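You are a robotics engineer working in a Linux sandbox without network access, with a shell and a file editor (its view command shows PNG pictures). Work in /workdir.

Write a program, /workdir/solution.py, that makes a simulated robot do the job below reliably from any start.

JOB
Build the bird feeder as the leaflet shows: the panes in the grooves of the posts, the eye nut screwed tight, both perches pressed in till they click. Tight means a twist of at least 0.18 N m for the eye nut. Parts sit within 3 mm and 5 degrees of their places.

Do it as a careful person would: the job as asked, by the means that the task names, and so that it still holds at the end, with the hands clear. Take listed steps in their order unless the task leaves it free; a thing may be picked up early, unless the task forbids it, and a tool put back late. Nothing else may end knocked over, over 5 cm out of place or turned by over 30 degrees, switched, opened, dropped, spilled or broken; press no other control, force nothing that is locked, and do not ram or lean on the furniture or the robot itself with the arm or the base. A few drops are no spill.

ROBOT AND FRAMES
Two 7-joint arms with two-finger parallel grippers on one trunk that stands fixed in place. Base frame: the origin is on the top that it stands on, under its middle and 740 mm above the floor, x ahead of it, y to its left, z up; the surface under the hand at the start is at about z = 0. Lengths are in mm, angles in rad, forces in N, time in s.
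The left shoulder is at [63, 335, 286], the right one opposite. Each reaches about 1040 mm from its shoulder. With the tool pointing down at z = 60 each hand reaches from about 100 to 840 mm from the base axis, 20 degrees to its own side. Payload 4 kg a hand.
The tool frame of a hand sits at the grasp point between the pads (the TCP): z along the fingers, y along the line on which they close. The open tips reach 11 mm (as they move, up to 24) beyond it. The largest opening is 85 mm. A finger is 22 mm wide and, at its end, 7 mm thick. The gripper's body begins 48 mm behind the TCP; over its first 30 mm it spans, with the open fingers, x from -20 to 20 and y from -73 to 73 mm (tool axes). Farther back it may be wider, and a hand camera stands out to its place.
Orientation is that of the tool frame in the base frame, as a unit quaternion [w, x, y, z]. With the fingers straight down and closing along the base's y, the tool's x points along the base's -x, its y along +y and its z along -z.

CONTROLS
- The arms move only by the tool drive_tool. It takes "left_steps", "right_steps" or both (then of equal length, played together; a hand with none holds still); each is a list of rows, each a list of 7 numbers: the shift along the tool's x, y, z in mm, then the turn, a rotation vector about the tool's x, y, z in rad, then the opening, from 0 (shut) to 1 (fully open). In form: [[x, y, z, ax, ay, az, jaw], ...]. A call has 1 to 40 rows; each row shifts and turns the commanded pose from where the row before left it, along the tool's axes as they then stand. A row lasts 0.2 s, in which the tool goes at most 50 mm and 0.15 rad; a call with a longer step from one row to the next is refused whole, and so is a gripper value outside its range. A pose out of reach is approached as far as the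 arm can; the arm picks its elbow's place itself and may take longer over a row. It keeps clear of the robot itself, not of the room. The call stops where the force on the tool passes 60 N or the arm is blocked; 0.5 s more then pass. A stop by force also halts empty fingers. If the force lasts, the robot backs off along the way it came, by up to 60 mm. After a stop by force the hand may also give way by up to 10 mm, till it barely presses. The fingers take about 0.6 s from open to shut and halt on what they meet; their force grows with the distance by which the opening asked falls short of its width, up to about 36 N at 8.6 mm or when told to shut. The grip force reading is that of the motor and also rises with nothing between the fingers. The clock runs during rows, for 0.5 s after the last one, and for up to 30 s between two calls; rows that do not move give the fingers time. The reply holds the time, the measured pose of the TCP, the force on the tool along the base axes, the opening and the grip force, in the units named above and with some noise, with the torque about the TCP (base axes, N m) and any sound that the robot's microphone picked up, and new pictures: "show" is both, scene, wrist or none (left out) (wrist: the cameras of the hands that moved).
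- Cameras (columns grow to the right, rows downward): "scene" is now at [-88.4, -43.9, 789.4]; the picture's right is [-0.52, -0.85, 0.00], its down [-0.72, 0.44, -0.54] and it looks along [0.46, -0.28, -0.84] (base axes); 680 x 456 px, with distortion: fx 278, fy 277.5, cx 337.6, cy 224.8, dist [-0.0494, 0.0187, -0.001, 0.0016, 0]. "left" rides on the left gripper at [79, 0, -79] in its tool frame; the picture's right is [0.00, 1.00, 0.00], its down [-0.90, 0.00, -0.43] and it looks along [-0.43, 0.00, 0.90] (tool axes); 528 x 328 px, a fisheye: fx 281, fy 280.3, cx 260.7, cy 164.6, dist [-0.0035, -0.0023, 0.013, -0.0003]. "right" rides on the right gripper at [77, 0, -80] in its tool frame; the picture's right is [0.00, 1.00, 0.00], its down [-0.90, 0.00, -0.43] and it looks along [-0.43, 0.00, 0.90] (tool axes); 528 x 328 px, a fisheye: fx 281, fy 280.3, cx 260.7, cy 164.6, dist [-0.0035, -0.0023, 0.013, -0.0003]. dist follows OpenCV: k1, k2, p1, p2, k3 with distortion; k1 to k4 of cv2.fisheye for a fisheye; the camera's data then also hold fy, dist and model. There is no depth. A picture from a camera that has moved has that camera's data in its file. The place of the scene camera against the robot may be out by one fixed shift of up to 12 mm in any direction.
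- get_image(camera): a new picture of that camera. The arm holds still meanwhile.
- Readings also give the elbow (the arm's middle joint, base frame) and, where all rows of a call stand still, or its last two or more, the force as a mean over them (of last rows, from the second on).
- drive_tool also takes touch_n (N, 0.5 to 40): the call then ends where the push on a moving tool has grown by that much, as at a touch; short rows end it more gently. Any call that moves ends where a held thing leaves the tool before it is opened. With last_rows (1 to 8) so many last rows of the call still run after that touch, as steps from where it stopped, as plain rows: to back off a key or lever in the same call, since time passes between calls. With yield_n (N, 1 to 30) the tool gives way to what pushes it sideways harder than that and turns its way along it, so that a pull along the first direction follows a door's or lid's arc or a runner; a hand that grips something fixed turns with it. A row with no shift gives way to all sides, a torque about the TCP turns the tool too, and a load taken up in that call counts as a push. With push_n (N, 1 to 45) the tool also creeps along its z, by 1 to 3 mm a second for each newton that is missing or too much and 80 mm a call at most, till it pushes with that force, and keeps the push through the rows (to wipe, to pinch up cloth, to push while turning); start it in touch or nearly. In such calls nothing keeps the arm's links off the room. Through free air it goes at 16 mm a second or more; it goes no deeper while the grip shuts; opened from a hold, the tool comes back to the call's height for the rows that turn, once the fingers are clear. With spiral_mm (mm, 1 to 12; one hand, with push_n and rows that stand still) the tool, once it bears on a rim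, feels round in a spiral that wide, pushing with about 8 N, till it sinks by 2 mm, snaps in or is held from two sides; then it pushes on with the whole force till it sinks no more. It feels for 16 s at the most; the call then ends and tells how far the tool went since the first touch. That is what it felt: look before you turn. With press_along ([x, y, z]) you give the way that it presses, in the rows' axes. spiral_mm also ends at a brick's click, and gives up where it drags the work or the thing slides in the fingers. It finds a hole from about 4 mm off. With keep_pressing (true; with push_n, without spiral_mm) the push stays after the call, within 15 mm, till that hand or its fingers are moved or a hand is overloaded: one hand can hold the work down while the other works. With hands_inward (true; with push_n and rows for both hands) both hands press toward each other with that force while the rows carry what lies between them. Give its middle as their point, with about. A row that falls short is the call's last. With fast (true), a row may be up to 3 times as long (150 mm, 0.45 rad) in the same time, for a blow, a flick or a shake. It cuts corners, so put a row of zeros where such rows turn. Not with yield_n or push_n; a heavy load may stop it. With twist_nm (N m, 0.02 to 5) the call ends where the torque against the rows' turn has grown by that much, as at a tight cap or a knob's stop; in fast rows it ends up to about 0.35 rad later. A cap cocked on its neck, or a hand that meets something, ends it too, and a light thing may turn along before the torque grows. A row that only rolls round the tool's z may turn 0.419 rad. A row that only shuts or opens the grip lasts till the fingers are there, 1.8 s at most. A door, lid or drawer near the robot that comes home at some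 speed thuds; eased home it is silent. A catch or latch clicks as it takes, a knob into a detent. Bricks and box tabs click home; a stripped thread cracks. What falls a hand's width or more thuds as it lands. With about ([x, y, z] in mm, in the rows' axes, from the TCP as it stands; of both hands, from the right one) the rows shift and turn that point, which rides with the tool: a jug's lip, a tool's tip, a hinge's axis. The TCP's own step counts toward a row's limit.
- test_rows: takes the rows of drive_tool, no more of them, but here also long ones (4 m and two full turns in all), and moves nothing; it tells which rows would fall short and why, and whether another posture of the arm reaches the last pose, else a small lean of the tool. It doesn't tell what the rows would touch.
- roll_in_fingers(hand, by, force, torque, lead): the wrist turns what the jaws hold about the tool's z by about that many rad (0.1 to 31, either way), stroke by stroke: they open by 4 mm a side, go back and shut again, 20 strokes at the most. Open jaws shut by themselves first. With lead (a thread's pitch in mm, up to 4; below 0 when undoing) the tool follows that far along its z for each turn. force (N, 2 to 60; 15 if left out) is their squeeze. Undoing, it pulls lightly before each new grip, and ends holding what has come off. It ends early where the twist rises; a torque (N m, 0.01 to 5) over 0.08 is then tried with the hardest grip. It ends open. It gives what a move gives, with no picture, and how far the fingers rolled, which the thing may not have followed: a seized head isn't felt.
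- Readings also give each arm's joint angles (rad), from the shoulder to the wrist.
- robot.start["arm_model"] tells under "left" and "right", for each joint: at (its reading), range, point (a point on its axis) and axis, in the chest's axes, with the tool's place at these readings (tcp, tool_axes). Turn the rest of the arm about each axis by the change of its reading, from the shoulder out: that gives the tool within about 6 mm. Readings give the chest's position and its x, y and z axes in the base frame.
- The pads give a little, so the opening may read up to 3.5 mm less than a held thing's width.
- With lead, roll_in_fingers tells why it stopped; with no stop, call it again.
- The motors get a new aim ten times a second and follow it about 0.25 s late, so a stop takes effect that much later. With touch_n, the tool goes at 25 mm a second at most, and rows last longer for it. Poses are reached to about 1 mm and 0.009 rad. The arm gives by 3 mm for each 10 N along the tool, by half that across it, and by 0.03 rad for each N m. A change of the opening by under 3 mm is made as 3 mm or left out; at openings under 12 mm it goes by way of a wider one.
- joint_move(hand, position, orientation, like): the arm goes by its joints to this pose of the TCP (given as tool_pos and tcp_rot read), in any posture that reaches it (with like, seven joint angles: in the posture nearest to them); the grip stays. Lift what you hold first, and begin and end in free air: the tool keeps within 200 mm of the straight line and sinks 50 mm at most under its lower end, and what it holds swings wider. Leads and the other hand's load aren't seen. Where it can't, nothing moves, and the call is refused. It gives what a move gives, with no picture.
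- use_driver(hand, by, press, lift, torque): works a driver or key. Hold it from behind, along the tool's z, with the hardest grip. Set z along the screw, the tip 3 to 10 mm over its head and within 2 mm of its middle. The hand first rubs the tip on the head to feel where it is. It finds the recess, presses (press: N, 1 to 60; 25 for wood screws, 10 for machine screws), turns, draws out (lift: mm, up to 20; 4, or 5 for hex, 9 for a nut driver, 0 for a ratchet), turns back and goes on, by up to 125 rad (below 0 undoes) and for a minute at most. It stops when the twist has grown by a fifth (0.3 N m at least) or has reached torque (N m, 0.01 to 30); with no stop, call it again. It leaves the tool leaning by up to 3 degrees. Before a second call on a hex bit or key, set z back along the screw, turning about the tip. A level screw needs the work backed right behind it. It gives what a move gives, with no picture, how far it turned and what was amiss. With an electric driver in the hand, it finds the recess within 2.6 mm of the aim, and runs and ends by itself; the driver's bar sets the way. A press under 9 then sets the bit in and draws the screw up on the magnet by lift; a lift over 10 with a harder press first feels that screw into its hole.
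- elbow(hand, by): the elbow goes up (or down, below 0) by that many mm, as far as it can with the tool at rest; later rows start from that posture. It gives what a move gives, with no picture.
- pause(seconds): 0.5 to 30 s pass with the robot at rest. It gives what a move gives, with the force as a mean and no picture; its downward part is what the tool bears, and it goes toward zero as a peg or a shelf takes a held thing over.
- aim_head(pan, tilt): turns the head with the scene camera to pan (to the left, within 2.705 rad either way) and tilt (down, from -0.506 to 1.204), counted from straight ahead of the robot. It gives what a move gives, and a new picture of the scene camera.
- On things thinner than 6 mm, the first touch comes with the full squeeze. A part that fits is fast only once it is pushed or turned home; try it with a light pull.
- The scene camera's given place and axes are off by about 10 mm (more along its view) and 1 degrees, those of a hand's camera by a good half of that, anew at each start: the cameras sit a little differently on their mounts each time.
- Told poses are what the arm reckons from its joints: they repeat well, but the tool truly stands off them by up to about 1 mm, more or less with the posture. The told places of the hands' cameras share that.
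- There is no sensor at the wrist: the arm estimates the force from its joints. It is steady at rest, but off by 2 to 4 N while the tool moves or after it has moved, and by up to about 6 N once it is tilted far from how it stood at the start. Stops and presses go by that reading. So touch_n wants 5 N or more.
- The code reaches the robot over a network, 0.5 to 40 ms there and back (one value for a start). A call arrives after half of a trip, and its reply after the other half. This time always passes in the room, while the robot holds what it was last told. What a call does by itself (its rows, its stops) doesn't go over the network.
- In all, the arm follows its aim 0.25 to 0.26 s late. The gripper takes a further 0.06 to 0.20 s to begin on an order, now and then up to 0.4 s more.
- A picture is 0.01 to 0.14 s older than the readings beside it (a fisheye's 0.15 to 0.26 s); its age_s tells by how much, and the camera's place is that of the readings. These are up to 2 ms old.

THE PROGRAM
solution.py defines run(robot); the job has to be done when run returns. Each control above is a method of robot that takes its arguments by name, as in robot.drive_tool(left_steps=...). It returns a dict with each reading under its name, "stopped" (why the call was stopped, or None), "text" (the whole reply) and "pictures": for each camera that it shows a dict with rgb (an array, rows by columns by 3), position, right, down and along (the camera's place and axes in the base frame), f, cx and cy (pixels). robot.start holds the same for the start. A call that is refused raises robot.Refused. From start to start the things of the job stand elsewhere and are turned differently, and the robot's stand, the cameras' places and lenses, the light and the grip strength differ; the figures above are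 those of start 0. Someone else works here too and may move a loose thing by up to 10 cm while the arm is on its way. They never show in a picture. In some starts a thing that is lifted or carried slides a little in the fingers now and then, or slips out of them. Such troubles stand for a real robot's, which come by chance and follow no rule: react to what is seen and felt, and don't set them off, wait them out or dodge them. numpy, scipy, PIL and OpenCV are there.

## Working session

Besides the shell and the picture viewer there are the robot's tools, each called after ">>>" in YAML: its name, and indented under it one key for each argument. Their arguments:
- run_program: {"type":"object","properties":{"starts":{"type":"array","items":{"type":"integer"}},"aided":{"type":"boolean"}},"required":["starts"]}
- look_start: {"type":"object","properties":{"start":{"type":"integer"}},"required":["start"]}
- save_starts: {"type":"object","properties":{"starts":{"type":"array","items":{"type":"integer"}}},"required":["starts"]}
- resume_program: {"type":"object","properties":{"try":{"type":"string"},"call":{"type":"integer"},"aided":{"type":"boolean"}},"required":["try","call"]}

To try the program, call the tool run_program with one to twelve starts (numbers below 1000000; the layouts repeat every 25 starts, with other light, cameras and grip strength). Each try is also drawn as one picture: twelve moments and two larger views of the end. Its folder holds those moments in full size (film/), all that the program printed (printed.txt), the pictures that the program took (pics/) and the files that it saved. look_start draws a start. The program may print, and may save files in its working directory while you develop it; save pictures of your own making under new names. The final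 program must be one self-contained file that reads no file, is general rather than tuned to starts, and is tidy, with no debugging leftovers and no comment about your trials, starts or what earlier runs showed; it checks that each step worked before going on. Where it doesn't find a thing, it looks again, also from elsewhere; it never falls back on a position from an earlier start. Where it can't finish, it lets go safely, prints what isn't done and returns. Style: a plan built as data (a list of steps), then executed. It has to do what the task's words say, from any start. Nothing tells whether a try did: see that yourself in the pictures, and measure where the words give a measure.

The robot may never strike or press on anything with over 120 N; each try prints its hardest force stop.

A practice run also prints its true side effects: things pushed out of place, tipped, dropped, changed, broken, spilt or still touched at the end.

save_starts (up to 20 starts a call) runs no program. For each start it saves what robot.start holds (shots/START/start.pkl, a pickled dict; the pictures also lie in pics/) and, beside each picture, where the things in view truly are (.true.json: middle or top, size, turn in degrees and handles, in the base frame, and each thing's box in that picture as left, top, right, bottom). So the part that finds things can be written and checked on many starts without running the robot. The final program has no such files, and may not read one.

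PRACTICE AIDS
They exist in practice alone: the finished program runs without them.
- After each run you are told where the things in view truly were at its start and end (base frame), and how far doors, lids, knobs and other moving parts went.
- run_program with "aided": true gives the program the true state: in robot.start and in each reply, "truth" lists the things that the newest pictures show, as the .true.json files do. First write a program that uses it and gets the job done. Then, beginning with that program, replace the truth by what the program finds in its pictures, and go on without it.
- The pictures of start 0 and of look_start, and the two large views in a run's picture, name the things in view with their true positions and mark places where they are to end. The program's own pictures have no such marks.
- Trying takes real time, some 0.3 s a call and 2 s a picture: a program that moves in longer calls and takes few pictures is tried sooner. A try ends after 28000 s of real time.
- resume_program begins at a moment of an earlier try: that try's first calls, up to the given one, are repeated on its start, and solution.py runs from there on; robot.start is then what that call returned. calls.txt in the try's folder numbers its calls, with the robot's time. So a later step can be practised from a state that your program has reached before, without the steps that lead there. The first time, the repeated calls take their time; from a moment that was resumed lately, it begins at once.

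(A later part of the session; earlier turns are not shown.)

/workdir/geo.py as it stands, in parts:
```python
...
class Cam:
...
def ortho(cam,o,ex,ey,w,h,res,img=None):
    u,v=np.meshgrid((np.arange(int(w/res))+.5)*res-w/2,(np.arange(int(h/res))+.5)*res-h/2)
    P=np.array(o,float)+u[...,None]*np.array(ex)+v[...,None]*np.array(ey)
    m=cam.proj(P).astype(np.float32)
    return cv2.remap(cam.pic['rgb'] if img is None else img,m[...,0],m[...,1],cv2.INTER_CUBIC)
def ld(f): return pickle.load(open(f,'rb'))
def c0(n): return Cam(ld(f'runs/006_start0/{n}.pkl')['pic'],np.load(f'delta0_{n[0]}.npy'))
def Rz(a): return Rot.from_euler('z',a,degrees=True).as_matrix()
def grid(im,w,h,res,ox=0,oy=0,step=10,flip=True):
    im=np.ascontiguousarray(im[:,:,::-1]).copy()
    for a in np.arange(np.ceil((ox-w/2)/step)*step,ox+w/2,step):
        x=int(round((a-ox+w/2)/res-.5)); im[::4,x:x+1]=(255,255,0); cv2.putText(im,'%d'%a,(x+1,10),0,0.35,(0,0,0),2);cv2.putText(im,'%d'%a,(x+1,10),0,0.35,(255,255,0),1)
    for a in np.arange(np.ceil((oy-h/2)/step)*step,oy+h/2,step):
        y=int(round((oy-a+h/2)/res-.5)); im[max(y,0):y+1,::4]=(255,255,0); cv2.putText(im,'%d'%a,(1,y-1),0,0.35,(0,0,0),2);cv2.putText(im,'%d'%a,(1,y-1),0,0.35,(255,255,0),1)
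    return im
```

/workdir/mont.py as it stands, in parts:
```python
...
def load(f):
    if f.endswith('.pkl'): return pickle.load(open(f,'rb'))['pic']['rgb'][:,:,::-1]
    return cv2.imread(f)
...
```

>>> run_program:
  starts: [0]
  aided: true

```text
start 0: the program ran to its end; ended at 107 s after 105 calls; force stops 0; side effects: none; picture: runs/007_start0/film.png
truly, at the start (base frame, mm): bird feeder floor middle [519.0, -181.0, 101.0], turned 84.0 degrees; seed cone middle [637.0, -11.0, 28.0], turned 89.0 degrees; grooved post middle [640.0, -581.0, 76.0], turned 95.0 degrees; feeder pane middle [423.0, -441.0, 58.0], turned 95.0 degrees; grooved post middle [633.0, -516.0, 76.0], turned 95.0 degrees; feeder pane middle [434.0, -565.0, 58.0], turned 95.0 degrees; grooved post middle [627.0, -451.0, 76.0], turned -175.0 degrees; feeder pane middle [522.0, -432.0, 58.0], turned 95.0 degrees; grooved post middle [621.0, -387.0, 76.0], turned 5.0 degrees; feeder pane middle [534.0, -555.0, 58.0], turned 95.0 degrees; feeder roof middle [474.0, 121.0, 42.0], turned 89.0 degrees; eye nut middle [502.0, -20.0, 27.0], turned 89.0 degrees; round perch middle [605.0, 124.0, 21.0], turned 89.0 degrees; round perch middle [655.0, 123.0, 21.0], turned 89.0 degrees; cream parts board middle [533.0, 80.0, 11.0], turned 89.0 degrees; cream parts board middle [526.0, -494.0, 13.0], turned 95.0 degrees
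truly, at the end (base frame, mm): bird feeder floor middle [519.0, -181.0, 101.0], turned 84.0 degrees; seed cone middle [637.0, -11.0, 28.0], turned 89.0 degrees; grooved post middle [640.0, -581.0, 76.0], turned 95.0 degrees; feeder pane middle [423.0, -441.0, 58.0], turned 95.0 degrees; grooved post middle [633.0, -516.0, 76.0], turned 95.0 degrees; feeder pane middle [434.0, -565.0, 58.0], turned 95.0 degrees; grooved post middle [627.0, -451.0, 76.0], turned -175.0 degrees; feeder pane middle [522.0, -432.0, 58.0], turned 95.0 degrees; grooved post middle [621.0, -387.0, 76.0], turned 5.0 degrees; feeder pane middle [534.0, -555.0, 58.0], turned 95.0 degrees; feeder roof middle [474.0, 121.0, 42.0], turned 89.0 degrees; eye nut middle [502.0, -20.0, 27.0], turned 89.0 degrees; round perch middle [605.0, 124.0, 21.0], turned 89.0 degrees; round perch middle [655.0, 123.0, 21.0], turned 89.0 degrees; leaflet middle [250.0, -220.0, 133.0], turned 90.0 degrees; cream parts board middle [533.0, 80.0, 11.0], turned 89.0 degrees
gap 85.3 q [0.354, 0.365, 0.48, 1.742, -1.208, 1.47, -1.063] t 74.1
right go [ 480. -120.  250.] err [ 0.2 -0.8  0.2] ang [ 0.23  0.11 -0.23] f [ 1.2 -0.8  0.1] gap 85.3 q [0.337, 0.436, -0.18, 1.492, 0.075, 1.22, -0.529] t 74.8
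right go [ 480. -120.  250.] err [-1.  -0.2  0.2] ang [ 0.23  0.11 -0.23] f [ 1.2 -0.9  0. ] gap 9.6 q [0.339, 0.436, -0.18, 1.494, 0.075, 1.218, -0.531] t 77.6
right go [ 480. -120.  250.] err [ 0.5 -0.2  0.1] ang [-0.   -0.32  0.49] f [ 1.2 -0.8  1.1] gap 9.6 q [0.119, 0.483, -0.534, 1.485, 0.257, 1.237, 0.895] t 82.1
right go [ 480. -120.  250.] err [ 0.5  0.2 -0.8] ang [-0.49  0.   -0.16] f [ 1.6 -1.   1.1] gap 21.6 q [0.127, 0.489, -0.529, 1.478, 0.26, 1.246, 0.88] t 85.0
right go [ 480. -120.  250.] err [-0.1 -0.4  0.6] ang [ 0.24  0.08 -0.08] f [ 1.4 -0.7  1.8] gap 42.4 q [0.115, 0.485, -0.534, 1.482, 0.248, 1.243, 0.892] t 87.7
right go [ 480. -120.  250.] err [ 0.3  0.2 -0.5] ang [0.32 0.16 0.32] f [ 0.5 -0.8  1.8] gap 85.3 q [0.115, 0.489, -0.534, 1.482, 0.25, 1.241, 0.895] t 90.5
right go [ 480. -120.  250.] err [-0.4 -0.2 -0.6] ang [-0.23 -0.34 -0.23] f [ 1.4 -1.   0.9] gap 85.3 q [0.358, 0.435, -0.159, 1.497, 0.075, 1.213, -0.532] t 95.0
right go [ 480. -120.  250.] err [-0.3  0.7  0.1] ang [ 0.24 -0.08 -0.16] f [ 1.  -1.1  0.6] gap 85.3 q [0.59, 0.426, 0.192, 1.504, -0.087, 1.216, -1.958] t 98.0
right go [ 480. -120.  250.] err [0.  0.  0.3] ang [-0.23  0.23  0.  ] f [ 1.  -2.1  1.7] gap 85.3 q [0.34, 0.442, -0.185, 1.487, 0.086, 1.227, -0.538] t 102.5
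right go [ 480. -120.  250.] err [-0.1  0.5  0.2] ang [ 0.32 -0.16 -0.16] f [ 1.4 -1.4  0.6] gap 0.0 q [0.574, 0.424, 0.171, 1.508, -0.079, 1.213, -1.965] t 105.4
t: 106.9
left_tool_pos: [479.6, 61.0, 372.2]
left_tcp_rot: [0.351, 0.611, 0.617, -0.352]
left_wrist_force: [-0.5, 1.6, -2.3]
left_mean force: [-0.55, 1.54, -2.32]
left_moment: [-0.47, -0.02, 0.08]
left_finger_gap: 85.3
left_grip_force: 0.0
left_joint angles: [0.354, 0.365, 0.478, 1.742, -1.208, 1.471, -1.065]
left_elbow: [205.0, 282.9, 677.9]
right_tool_pos: [480.0, -119.6, 250.1]
right_tcp_rot: [0.003, -0.707, 0.707, 0.001]
right_wrist_force: [1.5, -1.4, 0.5]
right_mean force: [1.51, -1.33, 0.52]
right_moment: [0.14, 0.24, -0.11]
right_finger_gap: 0.0
right_grip_force: 28.8
right_joint angles: [0.572, 0.424, 0.169, 1.506, -0.079, 1.213, -1.962]
right_elbow: [208.9, -239.8, 668.9]
chest position: [-0.2, -0.0, 285.7]
chest axes: [[1.0, 0.0, 0.0], [0.0, 1.0, 0.0], [0.0, 0.0, 1.0]]
head pan, tilt: [-0.55, 1.004]
```

```bash
cd /workdir; head -48 runs/007_start0/printed.txt | cut -c1-420
```

```text
left go [450. 200. 330.] err [ 0.7 -0.8 -0.5] ang [0. 0. 0.] f [ 0.4 -1.3 -0.2] gap 85.3 q [0.141, 0.258, -0.237, 1.496, 0.061, 1.396, 2.759] t 2.5
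right go [ 480. -300.  330.] err [-0.6  0.2 -0.6] ang [-0.32 -0.16  0.4 ] f [ 0.7 -0.7  0.8] gap 85.3 q [0.213, 0.262, 0.188, 1.482, -0.045, 1.4, -1.588] t 5.4
pause [479.1, -300.2, 329.2] [-0.001, 0.708, -0.706, 0.002] [0.211, 0.262, 0.188, 1.484, -0.047, 1.398, -1.588] [0.6, -0.8, 1.0] [0.09, 0.17, -0.09]
pause [479.1, -300.2, 329.2] [-0.001, 0.708, -0.706, 0.002] [0.211, 0.262, 0.188, 1.484, -0.047, 1.398, -1.588] [0.6, -0.9, 1.0] [0.1, 0.18, -0.09]
pause [479.1, -300.2, 329.2] [-0.001, 0.708, -0.706, 0.002] [0.211, 0.262, 0.188, 1.484, -0.047, 1.398, -1.588] [0.6, -0.8, 1.0] [0.09, 0.17, -0.08]
pause [479.1, -300.2, 329.2] [-0.001, 0.708, -0.706, 0.002] [0.211, 0.262, 0.188, 1.484, -0.047, 1.398, -1.588] [0.6, -0.9, 1.0] [0.1, 0.18, -0.09]
pause [479.1, -300.2, 329.2] [-0.001, 0.708, -0.706, 0.002] [0.211, 0.262, 0.188, 1.484, -0.047, 1.398, -1.588] [0.6, -0.9, 1.0] [0.1, 0.18, -0.08]
pause [479.1, -300.2, 329.2] [-0.001, 0.708, -0.706, 0.002] [0.211, 0.262, 0.188, 1.484, -0.047, 1.398, -1.588] [0.6, -0.8, 1.0] [0.09, 0.18, -0.09]
cam [ 479.5 -376.9  409.1] [ 2.000e-04  4.286e-01 -9.035e-01] [-1.     -0.0038 -0.002 ]
cam [ 479.5 -376.9  409.1] [ 2.000e-04  4.287e-01 -9.035e-01] [-1.     -0.0038 -0.0019]
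step [0, 0, 0, 0, 0, 0, 1] 1 [479.1, -300.2, 329.2] [479.1, -300.2, 329.2] [-0.08 -0.24  0.16] [0.6, -0.9, 1.0] 85.3 12.3
step [0, 0, 0, 0, 0, 0, 1] 1 [479.1, -300.2, 329.2] [479.1, -300.2, 329.2] [-0.08 -0.24  0.16] [0.6, -0.9, 1.0] 85.3 14.1
step [0, 0, 0, 0, 0, 0, 1] 1 [479.1, -300.2, 329.2] [479.1, -300.2, 329.2] [-0.08 -0.24  0.16] [0.7, -0.9, 1.0] 85.3 15.8
step [0, 0, 0, 0, 0, 0, 1] 1 [479.1, -300.2, 329.2] [479.1, -300.2, 329.2] [-0.08 -0.24  0.16] [0.6, -0.9, 1.0] 85.3 17.5
step [0.2, 0, 0, 0, 0, 0, 1] 1 [479.1, -300.2, 329.2] [479.1, -300.2, 329.2] [-0.08 -0.24  0.16] [0.7, -0.9, 1.0] 85.3 19.3
step [0.2, 0, 0, 0, 0, 0, 1] 1 [479.1, -300.2, 329.2] [479.1, -300.2, 329.2] [-0.08 -0.24  0.16] [0.6, -0.8, 1.0] 85.3 21.0
step [0.2, 0, 0, 0, 0, 0, 1] 1 [480.0, -300.7, 329.2] [480.0, -300.7, 329.2] [-0.08 -0.24  0.16] [0.9, -0.9, 1.2] 85.3 22.8
step [0.2, 0, 0, 0, 0, 0, 1] 1 [480.0, -300.6, 329.1] [480.0, -300.7, 329.1] [-0.08 -0.24  0.16] [1.0, -0.9, 1.2] 85.3 24.5
step [0.2, 0, 0, 0, 0, 0, 1] 1 [480.0, -300.7, 329.1] [480.0, -300.6, 329.1] [-0.08 -0.24  0.16] [0.9, -0.9, 1.1] 85.3 26.2
step [0.2, 0, 0, 0, 0, 0, 1] 1 [479.6, -301.5, 330.1] [479.6, -301.4, 330.0] [-0.08 -0.24  0.16] [1.1, -0.5, 0.9] 85.3 28.0
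step [0, -0.3, 0, 0, 0, 0, 1] 1 [479.6, -301.4, 330.0] [479.6, -301.4, 330.0] [-0.08 -0.24  0.16] [1.1, -0.5, 1.0] 85.3 29.7
step [0, -0.3, 0, 0, 0, 0, 1] 1 [479.6, -301.4, 330.0] [479.6, -301.4, 330.0] [-0.08 -0.24  0.16] [1.2, -0.5, 0.9] 85.3 31.5
step [0, -0.3, 0, 0, 0, 0, 1] 1 [480.5, -301.4, 329.2] [480.5, -301.4, 329.4] [-0.08 -0.24  0.16] [1.2, -1.1, 1.1] 85.3 33.2
step [0, -0.3, 0, 0, 0, 0, 1] 1 [480.5, -301.4, 329.3] [480.5, -301.4, 329.3] [-0.08 -0.24  0.16] [1.2, -1.1, 1.1] 85.3 35.0
step [0, -0.3, 0, 0, 0, 0, 1] 1 [480.5, -301.4, 329.3] [480.5, -301.4, 329.3] [-0.08 -0.24  0.16] [1.2, -1.1, 1.1] 85.3 36.7
step [0, -0.3, 0, 0, 0, 0, 1] 1 [481.4, -301.3, 329.6] [481.3, -301.3, 329.7] [-0.08 -0.24  0.16] [0.5, -0.9, 0.8] 85.3 38.4
step [0, 0, 0.3, 0, 0, 0, 1] 1 [481.3, -301.4, 329.6] [481.3, -301.3, 329.7] [-0.08 -0.24  0.16] [0.4, -0.9, 0.8] 85.3 40.2
step [0, 0, 0.3, 0, 0, 0, 1] 1 [481.3, -301.3, 329.7] [481.3, -301.3, 329.7] [-0.08 -0.24  0.16] [0.4, -0.9, 0.8] 85.3 41.9
step [0, 0, 0.3, 0, 0, 0, 1] 1 [481.3, -301.2, 328.3] [481.3, -301.2, 328.3] [-0.08 -0.24  0.16] [0.4, -0.9, 0.9] 85.3 43.7
step [0, 0, 0.3, 0, 0, 0, 1] 1 [481.3, -301.2, 328.3] [481.3, -301.2, 328.3] [-0.08 -0.24  0.16] [0.5, -0.9, 0.9] 85.3 45.4
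step [0, 0, 0, 0.003, 0, 0, 1] 1 [481.3, -301.2, 328.3] [481.3, -301.2, 328.3] [-0.08 -0.24  0.16] [0.5, -0.9, 0.9] 85.3 47.1
step [0, 0, 0, 0.003, 0, 0, 1] 1 [481.3, -301.2, 328.3] [481.3, -301.2, 328.3] [-0.08 -0.24  0.16] [0.4, -1.0, 0.9] 85.3 48.9
step [0, 0, 0, 0.003, 0, 0, 1] 1 [481.2, -301.2, 328.0] [481.4, -301.2, 328.1] [-0.   -0.65  0.16] [0.9, -0.8, 0.4] 85.3 50.7
step [0, 0, 0, 0.003, 0, 0, 1] 1 [481.4, -301.2, 328.2] [481.4, -301.2, 328.2] [-0.   -0.65  0.16] [0.9, -0.8, 0.4] 85.3 52.5
step [30, 0, 0, 0, 0, 0, 1] 1 [481.6, -331.8, 328.4] [481.5, -331.4, 328.5] [-0.   -0.65  0.16] [2.3, -0.5, -0.2] 85.3 54.2
step [-30, 0, 0, 0, 0, 0, 1] 1 [481.8, -301.2, 328.4] [481.6, -301.4, 328.4] [-0.   -0.65  0.16] [0.4, -2.1, 1.0] 85.3 56.0
step [30, 0, 0, 0, 0, 0, 1] 1 [481.3, -331.4, 328.2] [481.8, -331.3, 328.3] [-0.   -0.65  0.16] [0.2, -1.5, 0.7] 85.3 57.7
step [-30, 0, 0, 0, 0, 0, 1] 1 [481.1, -301.3, 328.2] [481.2, -301.3, 328.1] [-0.   -0.65  0.16] [1.5, -1.5, 1.7] 85.3 59.4
{'stopped': None, 'text': 'right hand would fall short: row 2 (row 2: joint 4, 6 at its end (1 is at the shoulder); short by 314.0 mm and 0.0 rad; no clear posture reaches the last pose from here)', 'right hand would fall short': 'row 2 (row 2: joint 4, 6 at its end (1 is at the shoulder); short by 314.0 mm and 0.0 rad; no clear posture reaches the last pose from here)', 'truth': [{'name': 'bird feeder floor', 'centr
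right go [ 480. -120.  250.] err [1.4 1.1 0.8] ang [-0.23 -0.34  0.11] f [ 1.7 -1.5 -1.1] gap 85.3 q [0.347, 0.438, -0.178, 1.487, 0.086, 1.22, -0.536] t 63.4
left go [480. 130. 330.] err [-0.5 -0.5 -0.6] ang [ 0.04  0.11 -0.13] f [ 1.  -1.2  0.2] gap 85.3 q [0.539, 0.372, 0.148, 1.325, -0.054, 1.45, 0.393] t 67.3
left go [480. 130. 330.] err [-0.3  0.3 -0.1] ang [-0.08 -0.24  0.  ] f [ 0.1 -1.4  1. ] gap 85.3 q [0.843, 0.4, 0.625, 1.344, -0.232, 1.468, -1.803] t 72.0
left go [480.   60.5 371.8] err [-0.2  0.5  0.6] ang [0.02 0.17 0.46] f [-0.7  1.5 -2.5] gap 85.3 q [0.354, 0.365, 0.48, 1.742, -1.208, 1.47, -1.063] t 74.1
right go [ 480. -120.  250.] err [ 0.2 -0.8  0.2] ang [ 0.23  0.11 -0.23] f [ 1.2 -0.8  0.1] gap 85.3 q [0.337, 0.436, -0.18, 1.492, 0.075, 1.22, -0.529] t 74.8
right go [ 480. -120.  250.] err [-1.  -0.2  0.2] ang [ 0.23  0.11 -0.23] f [ 1.2 -0.9  0. ] gap 9.6 q [0.339, 0.436, -0.18, 1.494, 0.075, 1.218, -0.531] t 77.6
right go [ 480. -120.  250.] err [ 0.5 -0.2  0.1] ang [-0.   -0.32  0.49] f [ 1.2 -0.8  1.1] gap 9.6 q [0.119, 0.483, -0.534, 1.485, 0.257, 1.237, 0.895] t 82.1
right go [ 480. -120.  250.] err [ 0.5  0.2 -0.8] ang [-0.49  0.   -0.16] f [ 1.6 -1.   1.1] gap 21.6 q [0.127, 0.489, -0.529, 1.478, 0.26, 1.246, 0.88] t 85.0
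right go [ 480. -120.  250.] err [-0.1 -0.4  0.6] ang [ 0.24  0.08 -0.08] f [ 1.4 -0.7  1.8] gap 42.4 q [0.115, 0.485, -0.534, 1.482, 0.248, 1.243, 0.892] t 87.7
```

```bash
cd /workdir; python3 - <<'E'
from geo import *
import glob
X=[];Y=[]
for f in sorted(glob.glob('runs/006_start0/R*.pkl')+glob.glob('runs/007_start0/H*.pkl')):
    d=ld(f); c=Cam(d['pic']); X.append(c.R.T@(d['p']-c.c)); Y.append(Rot.from_matrix(d['R'].T@c.R))
X=np.array(X); print(X.mean(0),X.std(0)); Y=Rot.concatenate(Y); m=Y.mean(); print(m.as_matrix().round(4),(m.inv()*Y).as_rotvec().std(0))
# gripper pictures, rectified in right-tool frame
rows=[]
for k in range(8):
    d=ld(f'runs/007_start0/G{k}.pkl'); c=Cam(d['pic'],np.load('delta0_L.npy')); R=d['rR']
    ax=R[:,0] if abs(R[0,0])>.7 else R[:,1]
    rows.append(grid(ortho(c,d['rp']-R[:,2]*80,ax,R[:,2],220,230,.5),220,230,.5,0,80,20)); print(k,d['rgap'])
cv2.imwrite('v/a.png',np.vstack([np.hstack(rows[:4]),np.hstack(rows[4:])]))
E
```

```text
[  0.243227    35.14496384 105.14476784] [0.17377309 0.15097875 0.1459419 ]
[[ 1.000e-03 -9.027e-01 -4.303e-01]
 [ 1.000e+00  9.000e-04  4.000e-04]
 [ 0.000e+00 -4.303e-01  9.027e-01]] [0.00123352 0.00100493 0.00084328]
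0 85.3
1 9.6
2 9.6
3 21.6
4 42.4
5 85.3
6 85.3
7 0.0
```

View /workdir/v/a.png

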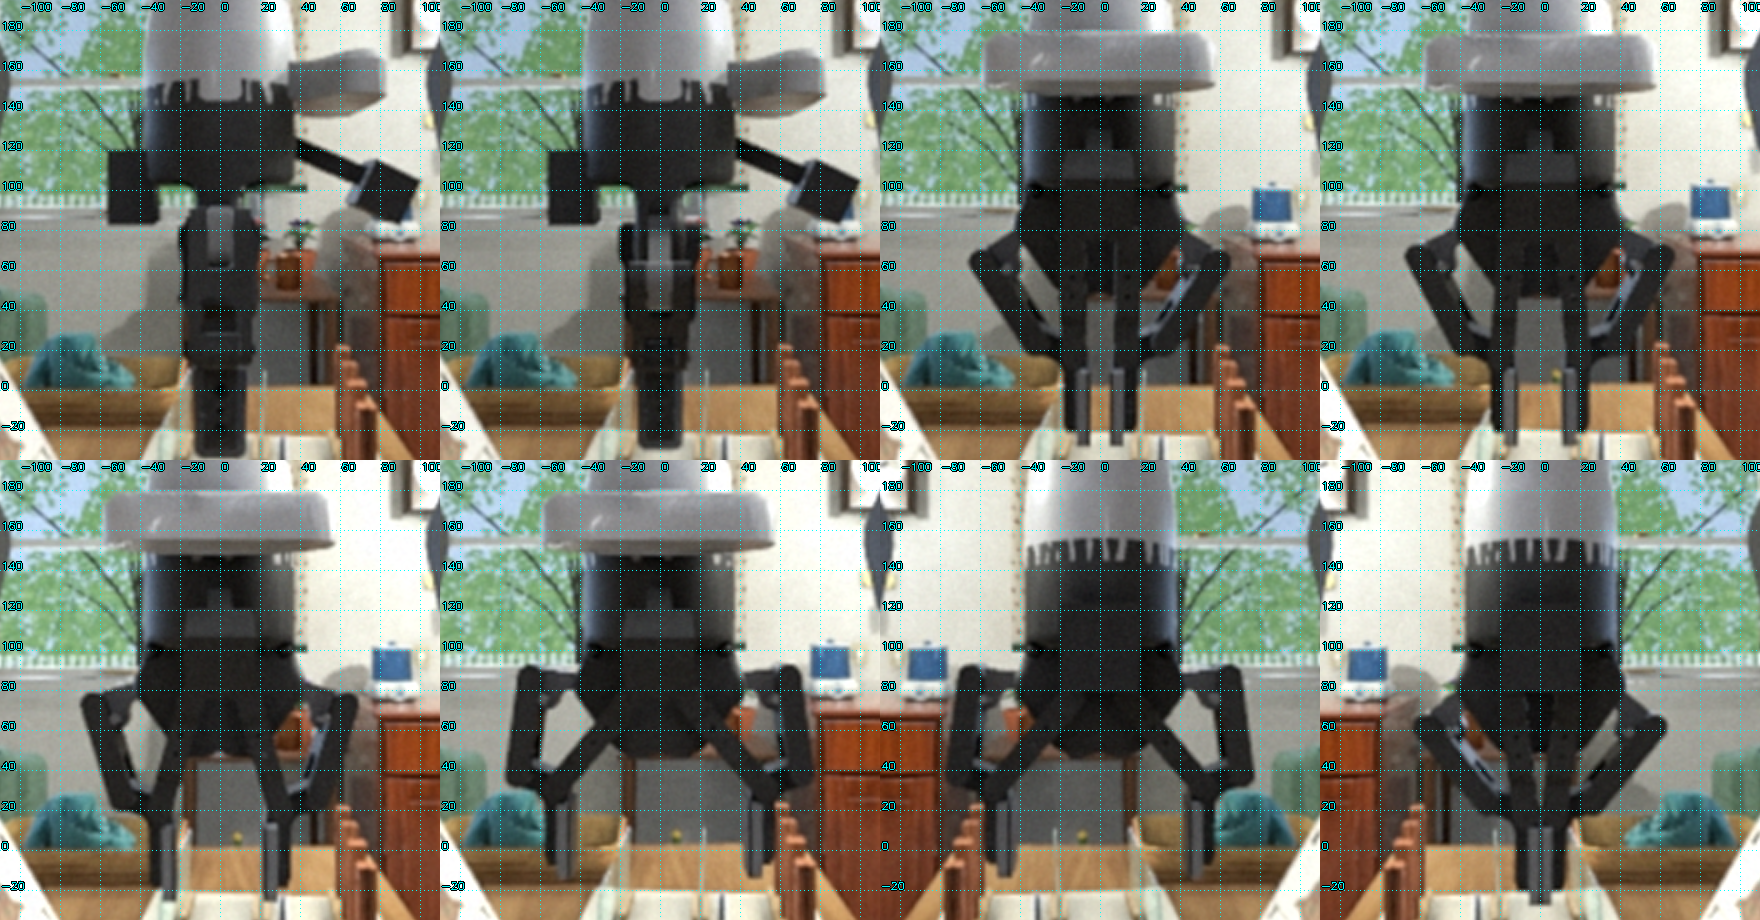

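```bash
cd /workdir
python3 - <<'E'
from geo import *
B=np.array([526,-494,0.]);R=Rz(5)
views=[c0(n) for n in ['R00','R01','R02','R03','R15','R16','R04']]
def med(z,w,h,res,o=(0,0)): return grid(np.median([ortho(v,B+R@[o[0],o[1],z],R[:,0],-R[:,1],w,h,res) for v in views],0).astype(np.uint8),w,h,res,*o)
def sweep(c,w,h,zs):
    out=[]
    for z in zs:
        I=np.array([ortho(v,B+R@[c[0],c[1],z],R[:,0],-R[:,1],w,h,.5).astype(float).mean(2) for v in views])
        I=(I-I.mean((1,2),keepdims=True))/I.std((1,2),keepdims=True)
        out.append((I.mean(0)**2).mean())
    return float(zs[np.argmax(out)])
print([sweep((a,b),30,80,np.arange(5,40,.5)) for a in(0,-100) for b in (62,-62)])
a=med(26,70,140,.25,(105,70)); b=grid(ortho(c0('R13'),B+R@[-100,-62,20],R[:,0],-R[:,1],50,140,.25),50,140,.25,-100,-62)
c=grid(ortho(c0('R12'),B+R@[-100,-92,20],-R[:,0],[0,0,-1],40,56,.1),40,56,.1,100,20,5)
B=np.array([533,80,0.]);R=Rz(-1)
views=[c0(n) for n in ['L18','L21','L26','L27','L19']]
d=med(21,100,140,.25,(95,70))
e=grid(ortho(c0('L20'),B+R@[70,-19,15],-R[:,0],[0,0,-1],30,56,.1),30,56,.1,-70,15,5)
cv2.imwrite('v/a.png',np.hstack([a,b,c,d,e]))
E
```

```text
[5.0, 24.0, 21.0, 21.5]
```

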